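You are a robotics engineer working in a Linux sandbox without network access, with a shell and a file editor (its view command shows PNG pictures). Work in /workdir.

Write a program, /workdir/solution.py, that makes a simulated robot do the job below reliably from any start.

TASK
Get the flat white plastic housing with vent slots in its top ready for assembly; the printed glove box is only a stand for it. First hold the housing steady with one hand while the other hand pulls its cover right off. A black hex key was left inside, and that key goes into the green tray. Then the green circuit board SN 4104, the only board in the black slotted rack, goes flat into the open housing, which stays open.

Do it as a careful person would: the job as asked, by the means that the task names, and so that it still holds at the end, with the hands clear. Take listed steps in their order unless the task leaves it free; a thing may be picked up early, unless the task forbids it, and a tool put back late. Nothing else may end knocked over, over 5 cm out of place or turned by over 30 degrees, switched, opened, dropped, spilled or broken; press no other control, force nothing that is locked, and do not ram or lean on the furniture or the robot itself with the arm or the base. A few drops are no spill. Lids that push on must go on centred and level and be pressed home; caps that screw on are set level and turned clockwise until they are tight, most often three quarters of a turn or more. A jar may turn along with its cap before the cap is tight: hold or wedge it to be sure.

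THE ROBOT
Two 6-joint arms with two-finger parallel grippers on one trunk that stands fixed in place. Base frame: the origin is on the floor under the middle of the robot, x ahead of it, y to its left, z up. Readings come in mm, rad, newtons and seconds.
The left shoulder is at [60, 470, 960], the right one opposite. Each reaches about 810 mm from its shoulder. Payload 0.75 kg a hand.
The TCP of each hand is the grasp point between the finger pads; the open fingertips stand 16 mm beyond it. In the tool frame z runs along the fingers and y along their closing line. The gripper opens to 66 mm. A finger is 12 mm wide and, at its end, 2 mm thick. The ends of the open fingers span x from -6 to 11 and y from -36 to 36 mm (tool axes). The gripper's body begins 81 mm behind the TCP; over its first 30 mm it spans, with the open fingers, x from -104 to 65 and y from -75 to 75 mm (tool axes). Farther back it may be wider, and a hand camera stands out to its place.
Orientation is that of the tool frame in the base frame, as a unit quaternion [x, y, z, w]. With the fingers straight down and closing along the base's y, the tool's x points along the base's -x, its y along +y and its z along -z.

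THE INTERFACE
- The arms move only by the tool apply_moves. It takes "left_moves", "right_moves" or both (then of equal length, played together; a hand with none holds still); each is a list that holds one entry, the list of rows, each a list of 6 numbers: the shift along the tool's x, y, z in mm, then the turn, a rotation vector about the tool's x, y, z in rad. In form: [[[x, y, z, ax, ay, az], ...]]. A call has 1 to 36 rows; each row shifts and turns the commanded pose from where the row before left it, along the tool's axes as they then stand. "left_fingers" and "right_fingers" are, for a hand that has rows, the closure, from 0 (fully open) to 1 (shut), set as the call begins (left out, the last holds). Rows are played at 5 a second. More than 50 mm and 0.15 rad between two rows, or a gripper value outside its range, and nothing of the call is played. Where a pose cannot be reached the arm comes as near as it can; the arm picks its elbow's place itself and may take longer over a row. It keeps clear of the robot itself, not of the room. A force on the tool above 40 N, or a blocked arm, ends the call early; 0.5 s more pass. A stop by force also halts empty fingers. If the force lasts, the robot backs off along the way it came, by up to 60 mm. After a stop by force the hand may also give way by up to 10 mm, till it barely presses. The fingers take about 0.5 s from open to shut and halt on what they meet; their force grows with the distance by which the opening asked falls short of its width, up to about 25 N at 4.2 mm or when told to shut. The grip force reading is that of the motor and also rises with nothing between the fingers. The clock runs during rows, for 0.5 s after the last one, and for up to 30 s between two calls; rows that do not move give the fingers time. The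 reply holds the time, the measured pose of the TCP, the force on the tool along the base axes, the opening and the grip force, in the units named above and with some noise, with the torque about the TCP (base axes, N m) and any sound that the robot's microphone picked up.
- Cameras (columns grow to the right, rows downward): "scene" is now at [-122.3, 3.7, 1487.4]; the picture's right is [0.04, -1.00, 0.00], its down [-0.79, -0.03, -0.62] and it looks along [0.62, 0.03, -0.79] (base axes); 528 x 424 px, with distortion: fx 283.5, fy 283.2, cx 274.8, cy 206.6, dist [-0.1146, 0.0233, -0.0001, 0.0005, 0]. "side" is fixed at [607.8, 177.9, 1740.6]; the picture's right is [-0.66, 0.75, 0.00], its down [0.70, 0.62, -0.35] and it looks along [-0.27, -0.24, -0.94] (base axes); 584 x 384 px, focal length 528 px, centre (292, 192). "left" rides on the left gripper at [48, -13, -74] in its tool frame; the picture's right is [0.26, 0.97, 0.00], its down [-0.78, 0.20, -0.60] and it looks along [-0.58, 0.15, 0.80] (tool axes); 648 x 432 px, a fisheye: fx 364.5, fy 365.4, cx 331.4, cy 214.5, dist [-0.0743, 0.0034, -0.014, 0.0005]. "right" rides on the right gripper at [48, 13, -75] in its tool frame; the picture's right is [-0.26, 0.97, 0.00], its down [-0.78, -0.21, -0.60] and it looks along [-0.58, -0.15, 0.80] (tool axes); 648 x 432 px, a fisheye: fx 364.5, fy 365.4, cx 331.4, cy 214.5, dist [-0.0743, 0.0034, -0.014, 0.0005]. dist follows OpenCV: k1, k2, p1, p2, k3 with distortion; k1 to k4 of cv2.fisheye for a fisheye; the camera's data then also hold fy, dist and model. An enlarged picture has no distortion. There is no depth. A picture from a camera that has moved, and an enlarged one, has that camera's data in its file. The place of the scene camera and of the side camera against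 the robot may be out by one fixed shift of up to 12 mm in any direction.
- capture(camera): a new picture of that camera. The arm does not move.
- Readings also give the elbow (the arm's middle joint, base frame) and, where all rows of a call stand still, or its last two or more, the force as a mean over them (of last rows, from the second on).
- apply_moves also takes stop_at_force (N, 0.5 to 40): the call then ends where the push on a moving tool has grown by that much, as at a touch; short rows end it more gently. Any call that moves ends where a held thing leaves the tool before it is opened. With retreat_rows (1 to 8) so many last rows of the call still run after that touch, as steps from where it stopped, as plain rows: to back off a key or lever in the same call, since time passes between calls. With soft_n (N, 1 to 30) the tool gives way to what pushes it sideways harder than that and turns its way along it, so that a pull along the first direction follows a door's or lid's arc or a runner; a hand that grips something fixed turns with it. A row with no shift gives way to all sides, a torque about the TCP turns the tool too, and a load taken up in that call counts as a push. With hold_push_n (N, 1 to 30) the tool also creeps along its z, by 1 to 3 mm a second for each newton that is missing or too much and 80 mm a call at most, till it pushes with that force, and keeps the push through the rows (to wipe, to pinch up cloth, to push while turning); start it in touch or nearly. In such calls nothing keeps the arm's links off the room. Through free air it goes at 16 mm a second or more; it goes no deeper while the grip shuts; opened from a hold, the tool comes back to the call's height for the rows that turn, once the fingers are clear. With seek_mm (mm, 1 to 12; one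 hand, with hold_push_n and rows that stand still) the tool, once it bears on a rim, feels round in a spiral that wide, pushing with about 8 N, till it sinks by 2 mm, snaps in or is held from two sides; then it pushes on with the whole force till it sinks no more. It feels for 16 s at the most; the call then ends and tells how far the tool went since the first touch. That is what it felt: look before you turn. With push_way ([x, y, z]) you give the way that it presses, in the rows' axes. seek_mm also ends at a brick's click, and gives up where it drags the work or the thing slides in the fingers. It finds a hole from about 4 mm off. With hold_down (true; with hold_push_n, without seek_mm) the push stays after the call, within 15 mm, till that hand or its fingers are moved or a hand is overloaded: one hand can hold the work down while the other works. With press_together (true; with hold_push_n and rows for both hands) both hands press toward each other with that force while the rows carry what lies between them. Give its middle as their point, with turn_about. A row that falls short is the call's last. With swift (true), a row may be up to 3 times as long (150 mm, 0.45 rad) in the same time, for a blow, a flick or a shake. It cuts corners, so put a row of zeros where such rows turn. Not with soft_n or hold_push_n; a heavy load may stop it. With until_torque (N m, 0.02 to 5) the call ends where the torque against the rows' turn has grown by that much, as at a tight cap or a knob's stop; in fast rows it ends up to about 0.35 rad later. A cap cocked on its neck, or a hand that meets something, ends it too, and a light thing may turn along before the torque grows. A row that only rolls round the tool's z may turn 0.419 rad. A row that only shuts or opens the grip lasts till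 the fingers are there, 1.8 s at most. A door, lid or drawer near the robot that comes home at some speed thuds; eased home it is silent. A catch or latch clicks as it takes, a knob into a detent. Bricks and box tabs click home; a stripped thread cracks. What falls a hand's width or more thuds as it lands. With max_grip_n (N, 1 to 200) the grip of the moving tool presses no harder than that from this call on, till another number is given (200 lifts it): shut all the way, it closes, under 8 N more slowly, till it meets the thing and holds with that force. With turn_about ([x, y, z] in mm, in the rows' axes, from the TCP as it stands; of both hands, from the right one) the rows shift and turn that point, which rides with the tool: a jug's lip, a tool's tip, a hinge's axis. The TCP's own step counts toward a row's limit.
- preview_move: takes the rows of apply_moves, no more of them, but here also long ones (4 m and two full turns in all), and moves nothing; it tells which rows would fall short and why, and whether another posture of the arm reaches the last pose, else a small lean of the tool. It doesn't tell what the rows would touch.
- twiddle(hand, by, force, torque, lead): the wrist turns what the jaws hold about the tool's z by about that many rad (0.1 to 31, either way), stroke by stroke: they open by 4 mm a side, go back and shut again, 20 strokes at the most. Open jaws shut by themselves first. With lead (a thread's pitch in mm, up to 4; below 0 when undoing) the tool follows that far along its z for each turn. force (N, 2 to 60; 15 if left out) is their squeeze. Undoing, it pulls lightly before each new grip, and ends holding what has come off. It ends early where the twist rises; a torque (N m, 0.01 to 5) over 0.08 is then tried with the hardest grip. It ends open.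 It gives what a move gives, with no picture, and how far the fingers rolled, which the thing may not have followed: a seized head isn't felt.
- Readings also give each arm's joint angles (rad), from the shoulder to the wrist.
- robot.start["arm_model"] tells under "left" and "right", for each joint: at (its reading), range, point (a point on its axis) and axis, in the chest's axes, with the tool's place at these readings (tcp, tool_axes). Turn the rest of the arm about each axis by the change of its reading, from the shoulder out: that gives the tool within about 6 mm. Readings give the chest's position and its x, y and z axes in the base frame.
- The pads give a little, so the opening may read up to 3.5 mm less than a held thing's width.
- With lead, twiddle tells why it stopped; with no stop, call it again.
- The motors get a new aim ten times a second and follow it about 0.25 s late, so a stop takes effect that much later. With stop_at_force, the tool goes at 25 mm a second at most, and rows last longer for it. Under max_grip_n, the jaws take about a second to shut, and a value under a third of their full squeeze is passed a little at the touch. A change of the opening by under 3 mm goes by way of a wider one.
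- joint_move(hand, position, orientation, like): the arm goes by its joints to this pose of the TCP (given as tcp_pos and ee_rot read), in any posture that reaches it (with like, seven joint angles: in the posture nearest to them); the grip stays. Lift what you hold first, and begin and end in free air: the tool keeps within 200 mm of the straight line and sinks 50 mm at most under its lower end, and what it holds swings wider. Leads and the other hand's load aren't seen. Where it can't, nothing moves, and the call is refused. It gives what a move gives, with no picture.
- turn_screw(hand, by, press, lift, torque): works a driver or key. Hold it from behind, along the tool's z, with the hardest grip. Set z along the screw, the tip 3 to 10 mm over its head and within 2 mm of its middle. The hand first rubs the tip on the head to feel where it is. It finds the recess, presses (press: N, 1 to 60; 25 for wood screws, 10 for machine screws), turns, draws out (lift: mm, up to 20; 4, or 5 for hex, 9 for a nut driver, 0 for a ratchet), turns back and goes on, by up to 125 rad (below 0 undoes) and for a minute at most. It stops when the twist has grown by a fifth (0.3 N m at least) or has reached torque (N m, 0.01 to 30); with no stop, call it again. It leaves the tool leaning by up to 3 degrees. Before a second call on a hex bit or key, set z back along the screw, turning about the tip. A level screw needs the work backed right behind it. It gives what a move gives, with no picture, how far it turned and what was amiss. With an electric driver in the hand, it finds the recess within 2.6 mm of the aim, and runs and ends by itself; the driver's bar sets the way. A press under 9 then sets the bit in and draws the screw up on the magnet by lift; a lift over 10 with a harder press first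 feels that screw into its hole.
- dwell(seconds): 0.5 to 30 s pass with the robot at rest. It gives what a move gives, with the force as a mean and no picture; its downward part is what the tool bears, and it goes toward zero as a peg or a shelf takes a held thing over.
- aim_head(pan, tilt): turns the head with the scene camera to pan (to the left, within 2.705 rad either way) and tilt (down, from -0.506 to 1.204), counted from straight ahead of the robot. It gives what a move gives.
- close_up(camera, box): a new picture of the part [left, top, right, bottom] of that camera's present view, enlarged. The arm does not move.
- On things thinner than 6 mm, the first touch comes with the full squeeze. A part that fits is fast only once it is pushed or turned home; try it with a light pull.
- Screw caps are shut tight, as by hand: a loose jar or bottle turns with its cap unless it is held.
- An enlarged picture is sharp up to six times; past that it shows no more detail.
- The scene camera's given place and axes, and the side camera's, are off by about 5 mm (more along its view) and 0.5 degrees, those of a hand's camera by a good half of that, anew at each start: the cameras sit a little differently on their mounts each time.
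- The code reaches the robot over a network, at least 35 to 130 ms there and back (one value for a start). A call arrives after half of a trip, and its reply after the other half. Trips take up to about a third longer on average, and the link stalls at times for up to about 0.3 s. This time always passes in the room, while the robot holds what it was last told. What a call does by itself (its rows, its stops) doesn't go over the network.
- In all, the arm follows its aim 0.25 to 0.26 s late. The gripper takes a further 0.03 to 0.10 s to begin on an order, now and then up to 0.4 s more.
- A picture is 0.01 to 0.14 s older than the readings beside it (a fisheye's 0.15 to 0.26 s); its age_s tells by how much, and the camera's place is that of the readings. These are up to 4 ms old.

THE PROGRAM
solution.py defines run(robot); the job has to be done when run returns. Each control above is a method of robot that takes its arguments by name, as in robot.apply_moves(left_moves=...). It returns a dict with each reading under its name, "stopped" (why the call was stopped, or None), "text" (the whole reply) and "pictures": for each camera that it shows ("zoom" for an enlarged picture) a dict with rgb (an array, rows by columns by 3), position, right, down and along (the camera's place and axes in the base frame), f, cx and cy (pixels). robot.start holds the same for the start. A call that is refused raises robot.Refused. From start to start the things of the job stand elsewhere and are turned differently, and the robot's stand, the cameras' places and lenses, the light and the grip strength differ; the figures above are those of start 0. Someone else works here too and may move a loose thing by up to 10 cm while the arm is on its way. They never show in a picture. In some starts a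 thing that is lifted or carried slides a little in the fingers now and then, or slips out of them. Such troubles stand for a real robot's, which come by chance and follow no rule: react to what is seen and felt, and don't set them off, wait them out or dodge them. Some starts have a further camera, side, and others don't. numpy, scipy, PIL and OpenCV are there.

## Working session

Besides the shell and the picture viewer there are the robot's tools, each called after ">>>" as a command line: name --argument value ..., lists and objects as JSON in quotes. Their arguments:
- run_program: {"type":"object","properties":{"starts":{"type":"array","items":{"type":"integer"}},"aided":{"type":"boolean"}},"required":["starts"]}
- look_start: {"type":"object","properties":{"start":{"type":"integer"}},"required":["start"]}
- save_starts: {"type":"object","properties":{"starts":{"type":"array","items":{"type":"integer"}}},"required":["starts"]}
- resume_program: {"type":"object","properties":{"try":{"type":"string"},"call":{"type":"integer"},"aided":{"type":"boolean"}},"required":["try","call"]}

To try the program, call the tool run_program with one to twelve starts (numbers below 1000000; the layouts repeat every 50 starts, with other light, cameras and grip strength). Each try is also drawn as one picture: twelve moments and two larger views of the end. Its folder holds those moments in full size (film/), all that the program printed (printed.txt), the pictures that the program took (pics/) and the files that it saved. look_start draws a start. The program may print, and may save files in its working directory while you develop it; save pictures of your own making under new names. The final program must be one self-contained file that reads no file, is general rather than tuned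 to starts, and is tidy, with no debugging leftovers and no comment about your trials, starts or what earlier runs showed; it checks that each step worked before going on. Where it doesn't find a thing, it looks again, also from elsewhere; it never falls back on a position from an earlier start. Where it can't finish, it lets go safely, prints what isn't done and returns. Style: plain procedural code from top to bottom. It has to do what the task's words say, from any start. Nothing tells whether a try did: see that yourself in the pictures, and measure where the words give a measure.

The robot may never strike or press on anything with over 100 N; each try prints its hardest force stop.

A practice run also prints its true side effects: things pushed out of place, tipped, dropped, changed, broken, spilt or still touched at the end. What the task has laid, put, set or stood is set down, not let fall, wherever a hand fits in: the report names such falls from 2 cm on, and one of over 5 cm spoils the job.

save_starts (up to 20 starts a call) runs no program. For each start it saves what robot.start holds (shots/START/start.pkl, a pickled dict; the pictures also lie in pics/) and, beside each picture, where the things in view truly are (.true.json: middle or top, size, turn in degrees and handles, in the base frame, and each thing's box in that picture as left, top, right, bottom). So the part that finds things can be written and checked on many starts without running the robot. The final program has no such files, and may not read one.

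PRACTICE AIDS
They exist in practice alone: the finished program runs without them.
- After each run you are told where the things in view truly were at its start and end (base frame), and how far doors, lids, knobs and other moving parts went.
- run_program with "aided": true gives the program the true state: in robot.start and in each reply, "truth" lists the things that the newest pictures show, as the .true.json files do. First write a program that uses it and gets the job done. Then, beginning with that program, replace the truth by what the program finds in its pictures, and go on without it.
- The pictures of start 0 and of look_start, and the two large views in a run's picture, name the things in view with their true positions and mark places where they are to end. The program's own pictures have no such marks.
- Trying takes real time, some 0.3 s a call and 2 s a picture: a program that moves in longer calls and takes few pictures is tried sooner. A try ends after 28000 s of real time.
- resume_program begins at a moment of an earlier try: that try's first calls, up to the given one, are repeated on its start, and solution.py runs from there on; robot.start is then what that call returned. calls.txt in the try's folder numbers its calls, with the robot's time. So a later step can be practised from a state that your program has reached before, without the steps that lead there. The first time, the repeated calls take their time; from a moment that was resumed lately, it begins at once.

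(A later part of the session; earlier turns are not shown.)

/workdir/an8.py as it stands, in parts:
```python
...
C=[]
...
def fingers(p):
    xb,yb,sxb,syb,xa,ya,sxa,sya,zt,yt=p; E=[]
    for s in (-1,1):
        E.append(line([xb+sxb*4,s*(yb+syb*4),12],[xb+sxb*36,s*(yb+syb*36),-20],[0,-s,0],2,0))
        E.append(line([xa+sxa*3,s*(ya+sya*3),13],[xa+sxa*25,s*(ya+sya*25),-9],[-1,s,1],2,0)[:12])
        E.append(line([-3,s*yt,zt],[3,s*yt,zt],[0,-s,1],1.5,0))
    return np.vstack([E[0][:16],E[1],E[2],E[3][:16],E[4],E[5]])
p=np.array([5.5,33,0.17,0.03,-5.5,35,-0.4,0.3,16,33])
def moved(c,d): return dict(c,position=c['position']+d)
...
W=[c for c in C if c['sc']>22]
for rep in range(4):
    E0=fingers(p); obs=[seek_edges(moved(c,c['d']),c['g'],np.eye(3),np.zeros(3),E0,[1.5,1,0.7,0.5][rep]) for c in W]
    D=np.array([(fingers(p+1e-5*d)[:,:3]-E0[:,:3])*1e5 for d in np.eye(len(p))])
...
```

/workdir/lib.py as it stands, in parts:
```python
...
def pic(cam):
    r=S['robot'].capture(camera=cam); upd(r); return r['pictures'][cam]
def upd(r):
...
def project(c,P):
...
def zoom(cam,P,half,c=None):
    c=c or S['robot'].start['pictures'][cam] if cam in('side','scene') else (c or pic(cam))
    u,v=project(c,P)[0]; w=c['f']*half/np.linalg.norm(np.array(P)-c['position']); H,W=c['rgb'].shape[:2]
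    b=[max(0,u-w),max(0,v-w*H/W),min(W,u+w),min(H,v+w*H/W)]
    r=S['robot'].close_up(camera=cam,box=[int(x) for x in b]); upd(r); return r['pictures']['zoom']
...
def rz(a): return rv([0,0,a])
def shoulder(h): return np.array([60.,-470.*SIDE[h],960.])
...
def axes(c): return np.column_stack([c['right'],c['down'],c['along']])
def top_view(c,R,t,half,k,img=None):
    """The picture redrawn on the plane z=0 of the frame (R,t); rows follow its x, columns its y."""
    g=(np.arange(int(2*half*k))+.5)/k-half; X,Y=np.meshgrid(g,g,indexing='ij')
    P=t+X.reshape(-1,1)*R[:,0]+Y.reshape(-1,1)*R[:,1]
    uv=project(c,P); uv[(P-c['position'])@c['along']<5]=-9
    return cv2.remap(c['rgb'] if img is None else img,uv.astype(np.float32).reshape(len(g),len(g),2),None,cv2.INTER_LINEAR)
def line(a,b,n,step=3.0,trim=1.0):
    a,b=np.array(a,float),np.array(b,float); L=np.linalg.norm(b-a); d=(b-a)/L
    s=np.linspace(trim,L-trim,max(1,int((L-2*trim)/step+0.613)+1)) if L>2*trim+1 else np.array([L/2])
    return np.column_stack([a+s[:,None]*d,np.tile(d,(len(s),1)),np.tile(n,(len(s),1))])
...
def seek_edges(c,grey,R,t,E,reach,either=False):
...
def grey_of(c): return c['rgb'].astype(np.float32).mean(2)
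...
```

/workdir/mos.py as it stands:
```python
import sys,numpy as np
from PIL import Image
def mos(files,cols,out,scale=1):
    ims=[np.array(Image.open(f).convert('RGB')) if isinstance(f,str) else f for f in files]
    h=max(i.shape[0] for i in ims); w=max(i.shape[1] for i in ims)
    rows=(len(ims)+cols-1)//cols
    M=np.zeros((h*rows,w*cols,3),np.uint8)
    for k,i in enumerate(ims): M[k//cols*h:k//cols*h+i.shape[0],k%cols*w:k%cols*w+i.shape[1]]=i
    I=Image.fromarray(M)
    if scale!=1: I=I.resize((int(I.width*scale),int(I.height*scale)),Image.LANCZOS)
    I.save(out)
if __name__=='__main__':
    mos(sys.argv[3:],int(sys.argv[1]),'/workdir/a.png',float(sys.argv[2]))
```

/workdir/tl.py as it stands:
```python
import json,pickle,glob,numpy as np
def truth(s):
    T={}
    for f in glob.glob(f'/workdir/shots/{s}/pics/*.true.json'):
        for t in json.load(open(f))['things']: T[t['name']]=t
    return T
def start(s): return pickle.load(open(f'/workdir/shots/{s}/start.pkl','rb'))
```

View /workdir/a.png

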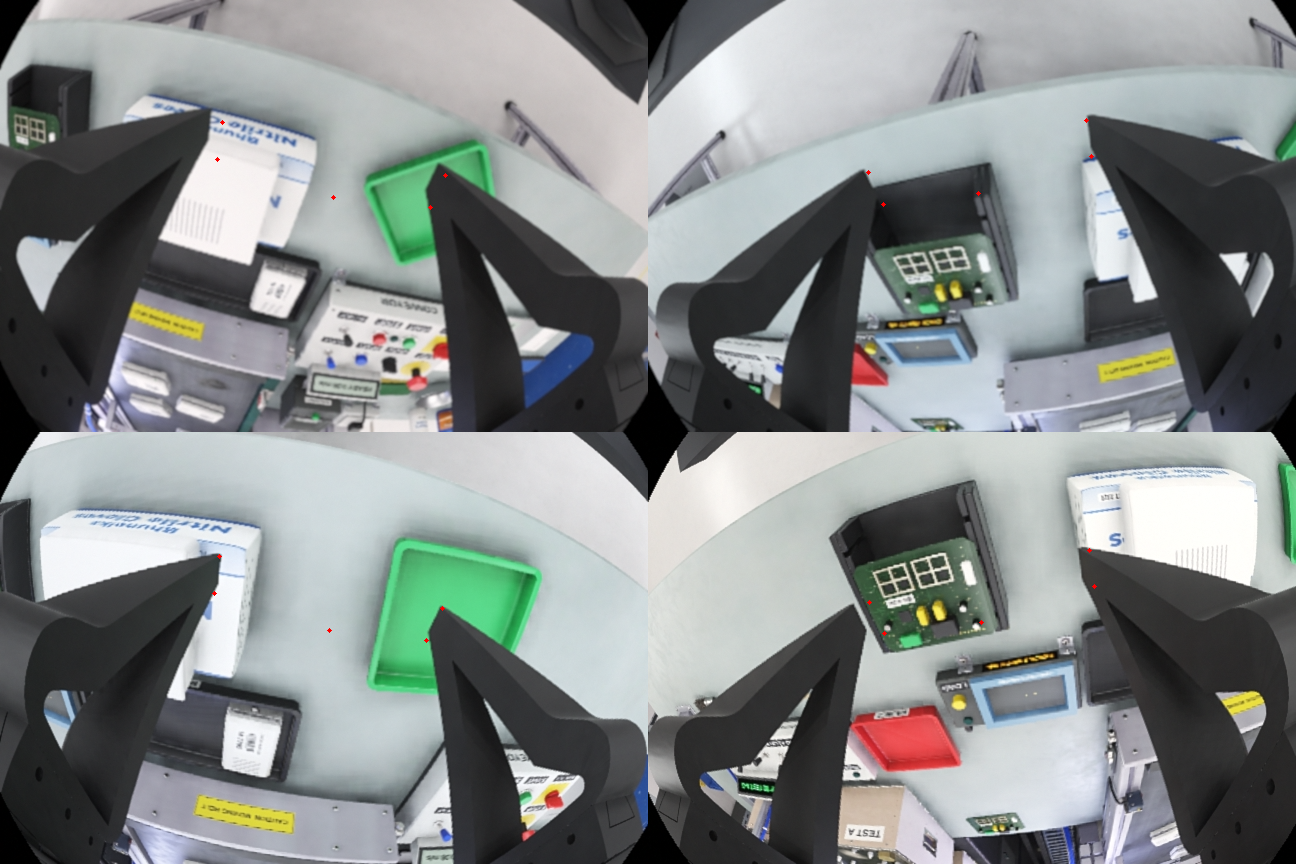

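```bash
cd /workdir; sed -n '1,/^def moved/p' an8.py > an8a.py; cat >> an8a.py <<'EOF'
ims=[]
for c in C[10:14]:
    im=cv2.resize((255*(c['rgb']/255.)**0.6).astype(np.uint8),None,fx=2,fy=2,interpolation=cv2.INTER_CUBIC)
    E=fingers(p)
    for u,v in zip(project(c,E[:,:3]),project(c,E[:,:3]+E[:,6:9])): cv2.line(im,(int(u[0]*2+1),int(u[1]*2+1)),(int(v[0]*2+1),int(v[1]*2+1)),(0,0,255),1); cv2.circle(im,(int(u[0]*2+1),int(u[1]*2+1)),1,(255,0,0),-1)
    ims.append(im[180:620,280:1020])
mos(ims,2,'a.png',0.85)
EOF
python3 an8a.py
```

```text
[0.268 0.329 0.238] [ 48.164 -12.793 -74.106] [ 48.27   12.838 -76.076] {364.5}
```

View /workdir/a.png

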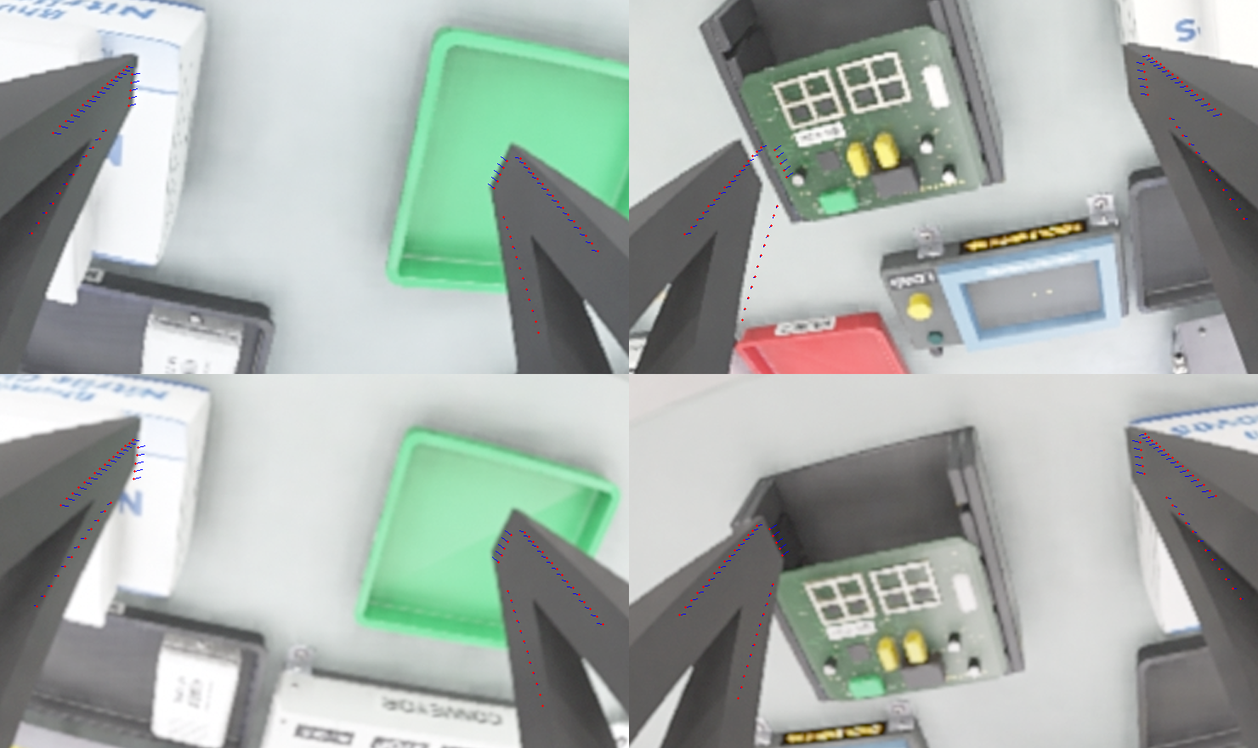

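```bash
cd /workdir; sed -i 's/^p=np.array(\[5.5,33,0.17,0.03,-5.5,35,-0.4,0.3,16,33\])/p=np.array([-5.5,33,-0.4,0.03,5.5,35,0.17,0.4,16,33])/; s/\[-1,s,1\],2,0)\[:12\]/[0.7,0,0.7],2,0)[:12]/; s/\[0,-s,0\],2,0/[-0.5,-s*0.8,0],2,0/; s/\[0,-s,1\],1.5,0/[0,-s*0.9,0.4],1.5,0/; s/c\[.sc.\]>22/c["sc"]>20/' an8.py; python3 an8.py
```

```text
[0.268 0.329 0.238] [ 48.164 -12.793 -74.106] [ 48.27   12.838 -76.076] {364.5}
[14. 14. 14. 15. 15. 15. 15. 15. 15. 15. 15. 16. 16. 16. 16. 16. 16. 16. 16. 16. 16. 16. 16. 16. 16. 17. 17. 17. 17. 17. 17. 17. 17. 17. 17. 17. 17. 17. 17. 17. 18. 18. 18. 18. 18. 18. 18. 18. 18.
 18. 18. 18. 18. 18. 18. 18. 18. 18. 18. 19. 19. 19. 19. 19. 19. 19. 19. 19. 19. 19. 19. 19. 20. 20. 20. 20. 20. 20. 20. 20. 20. 20. 20. 20. 20. 21. 21. 21. 21. 21. 21. 21. 21. 21. 21. 21. 21. 21.
 22. 22. 22. 22. 22. 22. 22. 22. 22. 22. 22. 22. 22. 22. 22. 22. 22. 23. 23. 23. 24. 24.]
[-3.587 33.795 -0.304  0.024  7.786 35.889  0.205  0.416 16.    33.011] 0.620084646182113
[-4.056 33.518 -0.313  0.07   7.762 35.929  0.203  0.42  16.    32.86 ] 0.25218144996229536
[-4.256 33.623 -0.332  0.084  7.706 36.217  0.205  0.413 16.    32.741] 0.20512315576212867
[-4.553 33.776 -0.334  0.086  7.635 36.444  0.206  0.413 16.    32.682] 0.19387236455710266
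left 38 [ 0.006 -0.012  0.152] [2.011 1.74  2.024] [1.73  1.528 2.416]
[np.float64(-0.2952098616899642), np.float64(-0.30054092519931536), np.float64(-0.3050379296050889)]
right 4 [0.026 0.962 0.099] [1.833 2.123 3.215] [2.037 2.523 2.773]
[np.float64(-0.364442416566343), np.float64(-0.8118230261415004), np.float64(-0.6385065078273298)]
```

View /workdir/a.png

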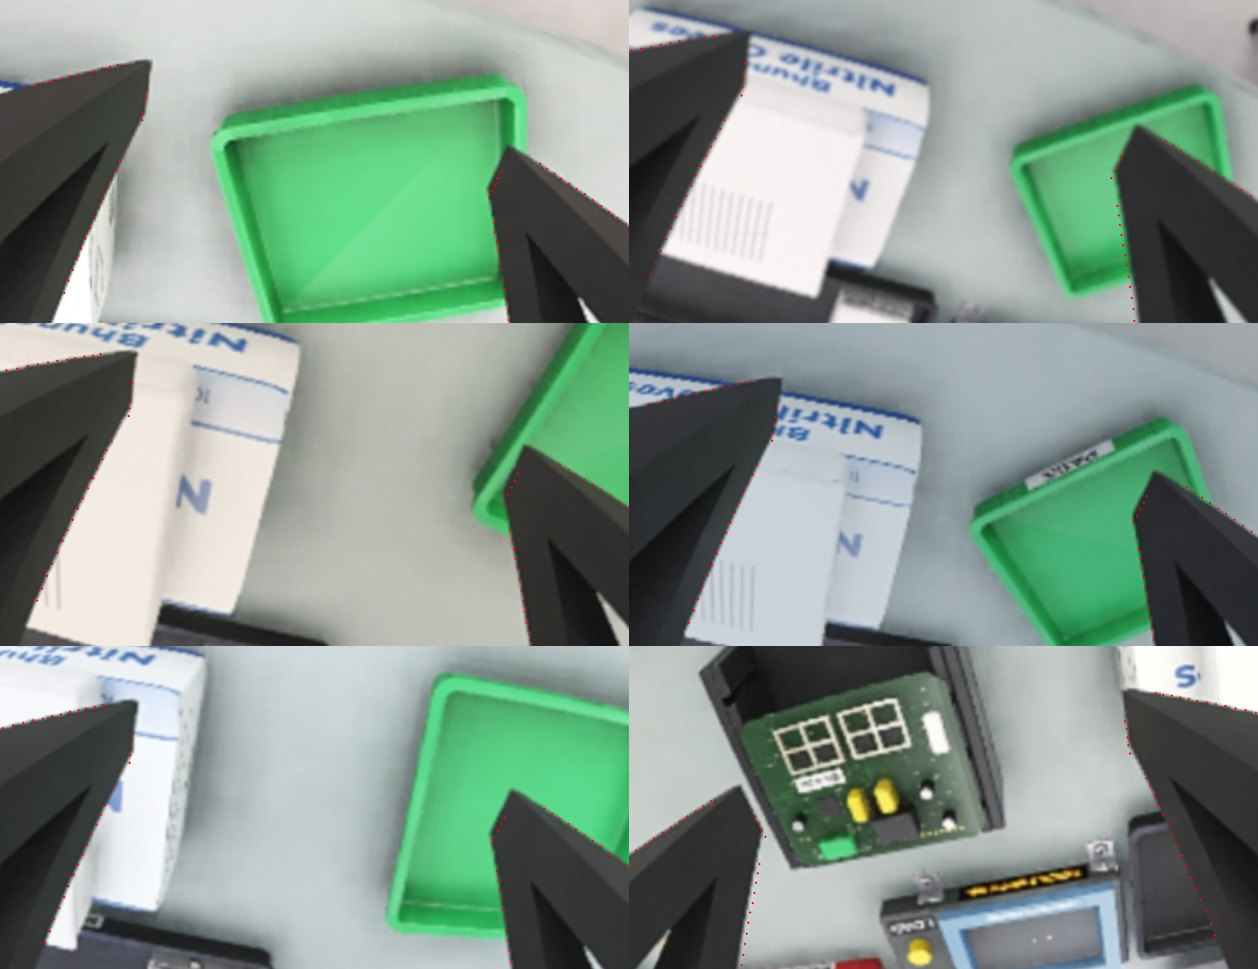

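```bash
cd /workdir; sed -i 's/^p=np.array(\[-5.5.*/p=np.array([-4.8,33.6,-0.335,0.086,7.4,36.4,0.206,0.413,16,32.7])/; s/range(4):\n    E0/XX/; s/for rep in range(4)/for rep in range(8)/; s/\[1.5,1,0.7,0.5\]\[rep\]/[1.5,1.5,1,1,0.7,0.7,0.5,0.5][rep]/' an8.py; python3 an8.py
```

```text
[0.268 0.329 0.238] [ 48.164 -12.793 -74.106] [ 48.27   12.838 -76.076] {364.5}
[17. 17. 17. 18. 18. 18. 19. 19. 19. 19. 19. 20. 20. 20. 20. 20. 20. 21. 21. 21. 21. 21. 21. 21. 21. 21. 21. 21. 21. 22. 22. 22. 22. 22. 23. 23. 23. 23. 23. 23. 23. 23. 23. 23. 23. 23. 24. 24. 24.
 24. 25. 25. 25. 25. 25. 25. 25. 25. 26. 26. 26. 26. 26. 26. 26. 26. 26. 26. 26. 27. 27. 27. 27. 27. 27. 27. 27. 27. 27. 27. 27. 27. 27. 28. 28. 28. 28. 28. 28. 28. 28. 28. 28. 28. 28. 29. 29. 29.
 29. 29. 29. 29. 29. 29. 29. 29. 29. 29. 29. 29. 29. 29. 30. 30. 30. 30. 30. 30. 30. 30.]
[-1.764 33.082 -0.338  0.087  8.3   34.904  0.204  0.422 16.    32.988] 0.2760243986024382
[-1.302 32.858 -0.339  0.088  8.378 34.641  0.204  0.421 16.    32.925] 0.20105086840277947
[-1.246 32.829 -0.338  0.088  8.395 34.598  0.204  0.421 16.    32.913] 0.1919921285751974
[-1.244 32.834 -0.338  0.088  8.375 34.662  0.204  0.42  16.    32.923] 0.1899173274604407
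[-1.239 32.833 -0.339  0.088  8.363 34.703  0.205  0.419 15.999 32.924] 0.18316793733169703
[-1.259 32.851 -0.339  0.088  8.359 34.726  0.205  0.419 15.999 32.933] 0.18087547146244712
[-1.266 32.858 -0.339  0.088  8.356 34.739  0.205  0.418 15.999 32.934] 0.17777059818259766
[-1.276 32.875 -0.339  0.088  8.353 34.765  0.205  0.419 15.999 32.95 ] 0.1768128612987415
left 60 [ 0.086  0.35  -0.823] [2.507 1.507 2.582] [1.498 1.557 3.249]
[np.float64(-0.30391458942132565), np.float64(-0.19646092934407774), np.float64(-0.22987884845470044)]
right 47 [-0.109 -0.108  1.336] [1.929 1.892 2.516] [1.905 1.966 2.477]
[np.float64(0.04228601977680476), np.float64(-0.21074750955026048), np.float64(-0.18456991753418353)]
```

```bash
cd /workdir; ls runs/008_start6/pics | grep zoom.png | head -5; cat > an9.py <<'EOF'
from lib import *
from mos import mos
from PIL import Image
import json,glob
def load(f):
    c=json.load(open(f.replace('.png','.json'))); c={k:(np.array(v) if isinstance(v,list) else v) for k,v in c.items()}; c['rgb']=np.array(Image.open(f).convert('RGB')); return c
if __name__=='__main__':
  fs=sorted(glob.glob('runs/008_start6/pics/*zoom.png')); c=load(fs[0]); print(c.keys())
  ims=[]
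  for f in fs[:3]:
    c=load(f); ims.append((255*(c['rgb']/255.)**0.6).astype(np.uint8))
  mos(ims,2,'a.png',1.1)
EOF
python3 an9.py
```

```text
002_zoom.png
005_zoom.png
009_zoom.png
010_zoom.png
018_zoom.png
dict_keys(['position', 'right', 'down', 'along', 'f', 'cx', 'cy', 'age_s', 'rgb'])
```

View /workdir/a.png

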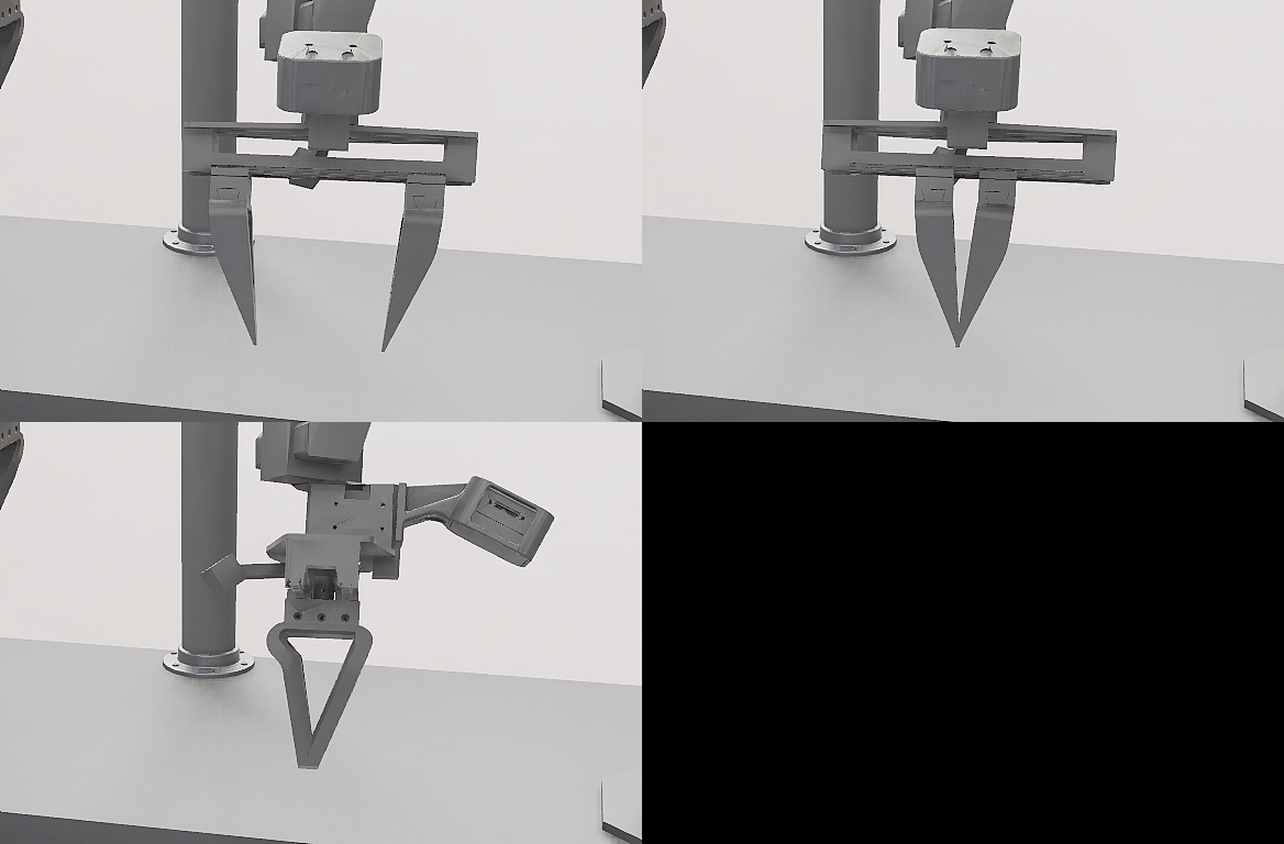

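```bash
cd /workdir; cat > an10.py <<'EOF'
from lib import *
np.set_printoptions(precision=2)
V=pickle.load(open('V.pkl','rb'))
FE=np.vstack([e for s in (-1,1) for e in (
  line([-2.6,s*33.2,12],[-13.5,s*36.05,-20],[-0.5,-s*0.8,0],2,0),line([8.95,s*36,13],[13.5,s*45.25,-9],[0.7,0,0.7],2,0),line([0.5,s*32.95,16],[6.5,s*32.95,16],[0,-s*0.9,0.4],1.5,0))])
def mount(c,p,R,img):
    c=dict(c,position=R.T@(c['position']-p),**{k:R.T@c[k] for k in('right','down','along')}); g=np.log(img+15)*60
    G=np.array([[x,y,a] for a in np.arange(-7.5,8,2.5) for x in np.arange(-8,8.1,.8) for y in np.arange(-8,8.1,.8)])@axes(c).T
    v=[map_coordinates(g,project(c,((FE[:,:3]+sg*FE[:,6:9])[None]-G[:,None]).reshape(-1,3)).T[::-1],order=1).reshape(len(G),-1) for sg in(1,-1)]
    d=G[np.clip(v[0]-v[1],-10,30).mean(1).argmax()]
    for reach in (1.5,1,.7):
        q,n,ok,b=seek_edges(c,g,np.eye(3),-d,FE,reach)
        for it in range(3):
            uv=project(c,FE[:,:3]-d); res=((q-uv)*n).sum(1); J=-np.column_stack([((project(c,FE[:,:3]-d+0.01*e)-uv)*n).sum(1)*100 for e in np.eye(3)]); w=ok/(1+(res/reach)**2)**2
            d=d+np.linalg.solve(J.T@(J*w[:,None])+0.1*np.eye(3),J.T@(w*res))
    return d,(np.abs(res)<0.8).mean()
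TIP=np.array([3.5,0,16])
for st in (39,2):
  for h in ('right','left'):
    W=[e for e in V if e['st']==st and e['h']==h and e['obj']=='cover']
    ms=[mount(e['pic'],*e['read'],grey_of(e['pic'])) for e in W[:8]]; D=np.array([m[0] for m in ms]); d=np.median(D,0); print(st,h,'mount',d,D.std(0),np.array([m[1] for m in ms]))
    out=[]
    for e in W:
        R,t=e['pose']; p,Rr=e['read']; t=t+Rr@d
        T=np.array(e['T']['housing cover']['centre'])+[0,0,3]; dR=R.T
        tip=p+Rr@TIP; true_tip=T+dR@(tip-t)
        out.append([*(true_tip-tip),*np.degrees(Rot.from_matrix(dR).as_rotvec()),*(Rr.T@(true_tip-tip)),*np.degrees(Rr.T@Rot.from_matrix(dR).as_rotvec()),*e['q']])
    out=np.array(out); print(' mean',out.mean(0)[:12],'\n std ',out.std(0)[:12])
    if st==2 and h=='left': print(out[np.argsort(out[:,-1])][:,[0,1,2,3,4,5,12,13,14,15,16,17]])
EOF
python3 an10.py
```

```text
39 right mount [ 0.18 -0.88  4.37] [0.65 0.93 1.76] [0.85 0.82 0.9  0.81 0.89 0.47 0.92 0.75]
 mean [-4.42  5.35  0.54  3.    0.07  0.61 -0.86  1.53 -0.17 -0.11 -0.77 -0.47] 
 std  [2.25 1.47 2.34 0.31 0.64 0.79 5.07 5.47 1.56 2.02 2.26 0.69]
39 left mount [-4.57  2.21  2.86] [0.21 0.26 0.23] [0.88 0.97 0.93 0.85 0.9  0.86 0.76 0.79]
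 mean [-0.65 -0.76  0.79 -2.27  1.79  3.45 -0.72 -0.79 -0.64  0.21 -0.56 -4.22] 
 std  [1.22 0.89 1.51 0.52 0.55 0.34 1.16 1.34 1.23 1.37 0.91 0.38]
2 right mount [ 1.82 -0.72 -3.79] [1.43 0.63 3.7 ] [0.92 0.88 0.97 0.92 0.96 0.75 0.85 0.9 ]
 mean [ 0.53 -2.27 -2.39 -1.29  0.08 -2.47  0.59 -1.89  1.85  0.24  0.37  2.44] 
 std  [1.46 1.34 2.13 0.55 1.01 0.85 2.39 2.06 1.52 1.36 1.24 0.57]
2 left mount [-2.41  1.    0.45] [0.19 0.43 0.21] [0.79 0.97 0.92 0.96 0.76 0.81 0.85 0.93]
 mean [-1.24 -3.18  1.62 -1.89 -0.24  1.04 -1.17 -1.94 -0.93  0.23 -1.02 -1.27] 
 std  [0.9  1.23 1.32 0.47 0.26 0.43 2.25 2.38 1.26 1.08 1.12 0.21]
[[ 0.02 -0.17  3.61 -1.15 -0.35  1.59  0.62  0.3   1.55  0.48  0.75 -2.34]
 [-2.05 -2.39  3.01 -2.16 -0.18  0.64  0.92  0.44  1.25 -0.28  0.95 -2.22]
 [-1.7  -2.85  2.48 -2.07  0.18  0.4   1.    0.5   1.14 -0.43  1.08 -2.1 ]
 [-0.78 -1.67  2.67 -1.51 -0.38  1.24  0.68  0.29  1.38  0.19  1.02 -1.79]
 [-1.26 -2.88  1.36 -1.55 -0.38  1.19  0.72  0.56  0.91  0.19  1.55 -0.83]
 [-0.6  -2.66  2.35 -1.21 -0.37  1.41  0.67  0.29  1.46  0.33  1.13 -0.76]
 [-0.6  -2.76  2.56 -1.39 -0.29  1.27  0.73  0.41  1.28  0.27  1.2  -0.62]
 [-1.82 -2.48  3.91 -1.19 -0.33  1.41  0.76  0.34  1.42  0.24  1.06 -0.56]
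 [-2.53 -4.54  0.38 -2.14 -0.76  1.64  0.85  0.39  1.29  0.06  1.19 -0.32]
 [-0.8  -4.69 -0.29 -2.33 -0.36  1.37  0.86  0.23  1.51  0.07  1.03 -0.15]
 [-2.77 -4.7   0.5  -1.49 -0.67  1.13  0.88  0.52  0.89  0.03  1.61 -0.15]
 [-1.41 -4.43  0.84 -2.27 -0.23  1.03  0.93  0.34  1.41 -0.07  1.   -0.05]
 [-1.84 -2.52 -0.26 -2.19 -0.43  0.9   0.91  0.74  0.48  0.    1.87 -0.04]
 [-1.63 -2.94 -0.57 -2.64 -0.31  0.91  0.95  0.5   0.98 -0.05  1.49  0.07]
 [-1.54 -3.27  0.4  -2.39 -0.27  0.89  0.96  0.59  0.87 -0.05  1.58  0.12]
 [-1.58 -3.46  1.36 -2.4  -0.23  0.89  0.93  0.53  1.08 -0.04  1.29  0.18]
 [-0.38 -4.27  0.09 -2.68  0.05  0.91  0.96  0.24  1.51 -0.07  1.01  0.18]
 [-0.74 -2.7   2.07 -1.79 -0.48  1.65  0.74  0.48  1.17  0.45  1.22  0.48]
 [-1.11 -3.84  1.73 -1.93 -0.01  0.75  1.03  0.69  0.58 -0.08  1.74  0.69]
 [ 1.39 -1.1   3.73 -1.77 -0.09  1.41  0.84  0.21  1.73  0.53  0.55  0.85]
 [-1.46 -5.15  1.69 -1.34  0.17  0.32  1.14  0.62  0.91 -0.41  1.24  2.24]
 [-2.19 -4.38  2.04 -1.92  0.34  0.    1.25  0.51  1.14 -0.64  1.1   2.57]]
```

```bash
cd /workdir; cat > an11.py <<'EOF'
from lib import *
from mos import mos
from tl import *
ims=[]
for s in (1,2,7,12,14,20):
    st=start(s); T=truth(s); H=T['board housing']['centre']; c=st['pictures']['scene']
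    im=top_view(c,rz(np.pi),np.array([500,100,800.]),900,0.35)[130:-130].copy()
    for x in range(100,901,100):
        for y in range(-700,1001,100): cv2.circle(im,(int((100-y+900)*.35),int((500-x+900)*.35)-130),2 if (x,y)!=(400,500) else 4,(255,0,0),-1)
    cv2.putText(im,f'{s} {H}',(5,15),0,0.5,(255,255,0)); ims.append(im)
mos(ims,2,'a.png')
import os
print([(s,*map(int,truth(s)['board housing']['centre'][:2]),*[int(a-b) for a,b in zip(truth(s)['pass tray']['centre'][:2],truth(s)['board housing']['centre'])]) for s in range(50)])
EOF
python3 an11.py
```

```text
[(0, 490, -52, -21, 254), (1, 490, 113, -28, 279), (2, 440, -6, -65, 295), (3, 440, 8, -1, 253), (4, 390, -107, 131, 272), (5, 440, -55, -11, 299), (6, 440, 120, 6, 306), (7, 354, 50, 37, 286), (8, 460, 50, -27, 257), (9, 390, 42, -62, 234), (10, 440, -66, -62, 296), (11, 440, 54, -69, 248), (12, 521, 100, -3, 251), (13, 390, 139, -21, 236), (14, 340, -74, -23, 306), (15, 490, 74, -57, 272), (16, 490, 1, -38, 323), (17, 390, 124, -15, 232), (18, 367, 100, 77, 289), (19, 490, 43, 35, 245), (20, 440, 81, 7, 235), (21, 390, 111, 0, 241), (22, 440, 104, 12, 314), (23, 340, 50, -2, 227), (24, 440, -4, -11, 326), (25, 374, 50, 73, 313), (26, 490, 95, 36, 311), (27, 359, 50, 5, 245), (28, 440, 98, -15, 311), (29, 390, 134, -21, 270), (30, 440, 49, -32, 218), (31, 440, 10, -29, 257), (32, 378, 50, 25, 258), (33, 417, 50, 61, 293), (34, 440, 54, 10, 233), (35, 490, 2, -52, 305), (36, 440, -7, -10, 296), (37, 310, 50, 17, 283), (38, 390, 94, 45, 298), (39, 390, -53, -49, 303), (40, 440, -49, -50, 217), (41, 490, 46, 26, 312), (42, 440, -94, -60, 266), (43, 390, 80, -41, 282), (44, 373, 50, -18, 206), (45, 449, 100, 57, 306), (46, 390, 29, -45, 272), (47, 390, -73, -25, 268), (48, 356, 100, 65, 275), (49, 418, 50, -14,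 280)]
```

View /workdir/a.png

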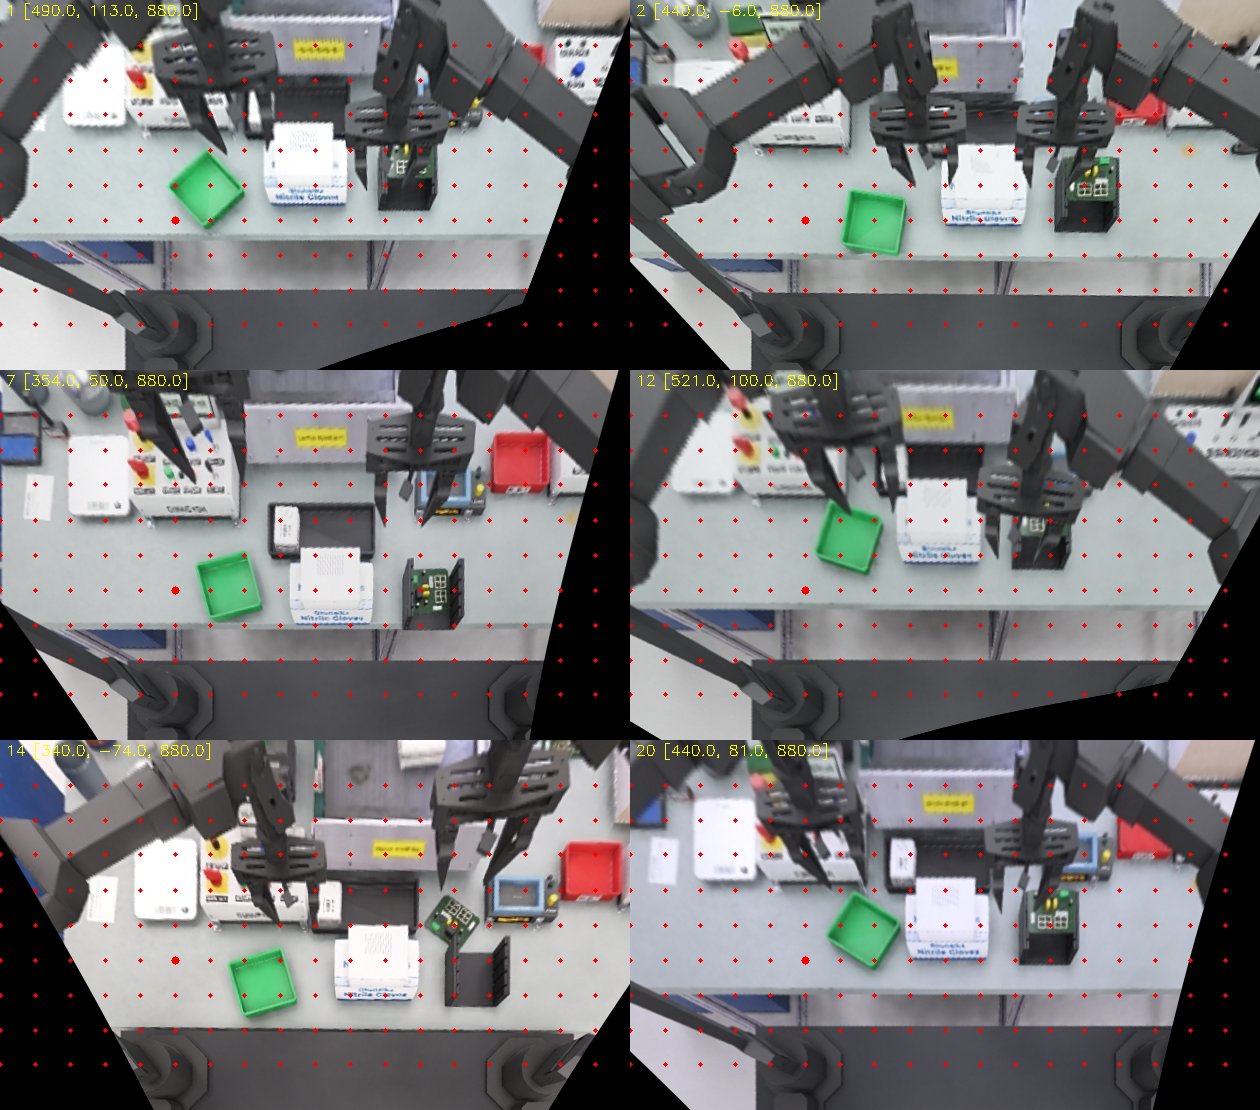

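```bash
cd /workdir; cat > an12.py <<'EOF'
import re,glob,numpy as np,pickle
from lib import *
rows=[]
for st in (39,2):
    L=pickle.load(open(f'runs/010_start{st}/cal.pkl','rb'))
    F={}
    for l in open(f'runs/010_start{st}/log.txt'):
        m=re.search(r'p \[(.*?)\].* F (\[.*?\])',l)
        if m: F[tuple(float(x) for x in m[1].split())]=eval(m[2])
    for e in L:
        p,R=e['read']; k=min(F,key=lambda k:np.linalg.norm(np.array(k)-p)); rows.append((np.linalg.norm(p-200*R[:,2]-shoulder(e['h'])),np.linalg.norm(F[k])))
for st in (2,3,39):
    for e in pickle.load(open(f'runs/011_start{st}/cal.pkl','rb')):
        p,R=e['read']; rows.append((np.linalg.norm(p-200*R[:,2]-shoulder(e['h'])),np.linalg.norm(e['F'])))
rows=np.array(rows)
for lo in range(300,610,20):
    m=(rows[:,0]>=lo)&(rows[:,0]<lo+20)
    if m.any(): print(lo,m.sum(),np.percentile(rows[m,1],[50,90,100]))
print(np.sort(rows[rows[:,0]>575],axis=0)[::3].T)
from tl import start
c=start(1)['pictures']['left']; print(c['right'].tolist(),c['position'].tolist())
EOF
python3 an12.py; grep -c stopped runs/010_start*/log.txt
```

```text
320 1 [14. 14. 14.]
340 1 [13.5 13.5 13.5]
360 10 [14.9 16.1 16.9]
380 80 [12.  16.5 19.1]
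400 252 [ 8.9 14.8 17.9]
420 157 [ 9.4 13.5 19.2]
440 55 [10.2 13.8 17.4]
460 10 [16.5 21.5 21.5]
480 72 [16.4 20.5 23. ]
500 146 [10.6 19.6 24.6]
520 119 [16.  25.3 27.9]
540 139 [19.5 26.5 29.5]
560 110 [21.4 28.5 34.1]
580 12 [30.3 33.  35.5]
600 4 [18.4 27.8 28.7]
[[575.  575.4 576.4 577.1 577.7 577.7 578.3 578.7 579.4 584.4 593.7 597.9 599.9 603.3]
 [  5.3   8.3   9.7  10.9  11.5  12.1  16.5  25.5  27.4  28.1  28.7  30.1  31.2  33.2]]
[-0.2533, 0.9673, 0.0094] [253.7, 172.8, 1175.4]
runs/010_start2/log.txt:0
runs/010_start39/log.txt:0
```

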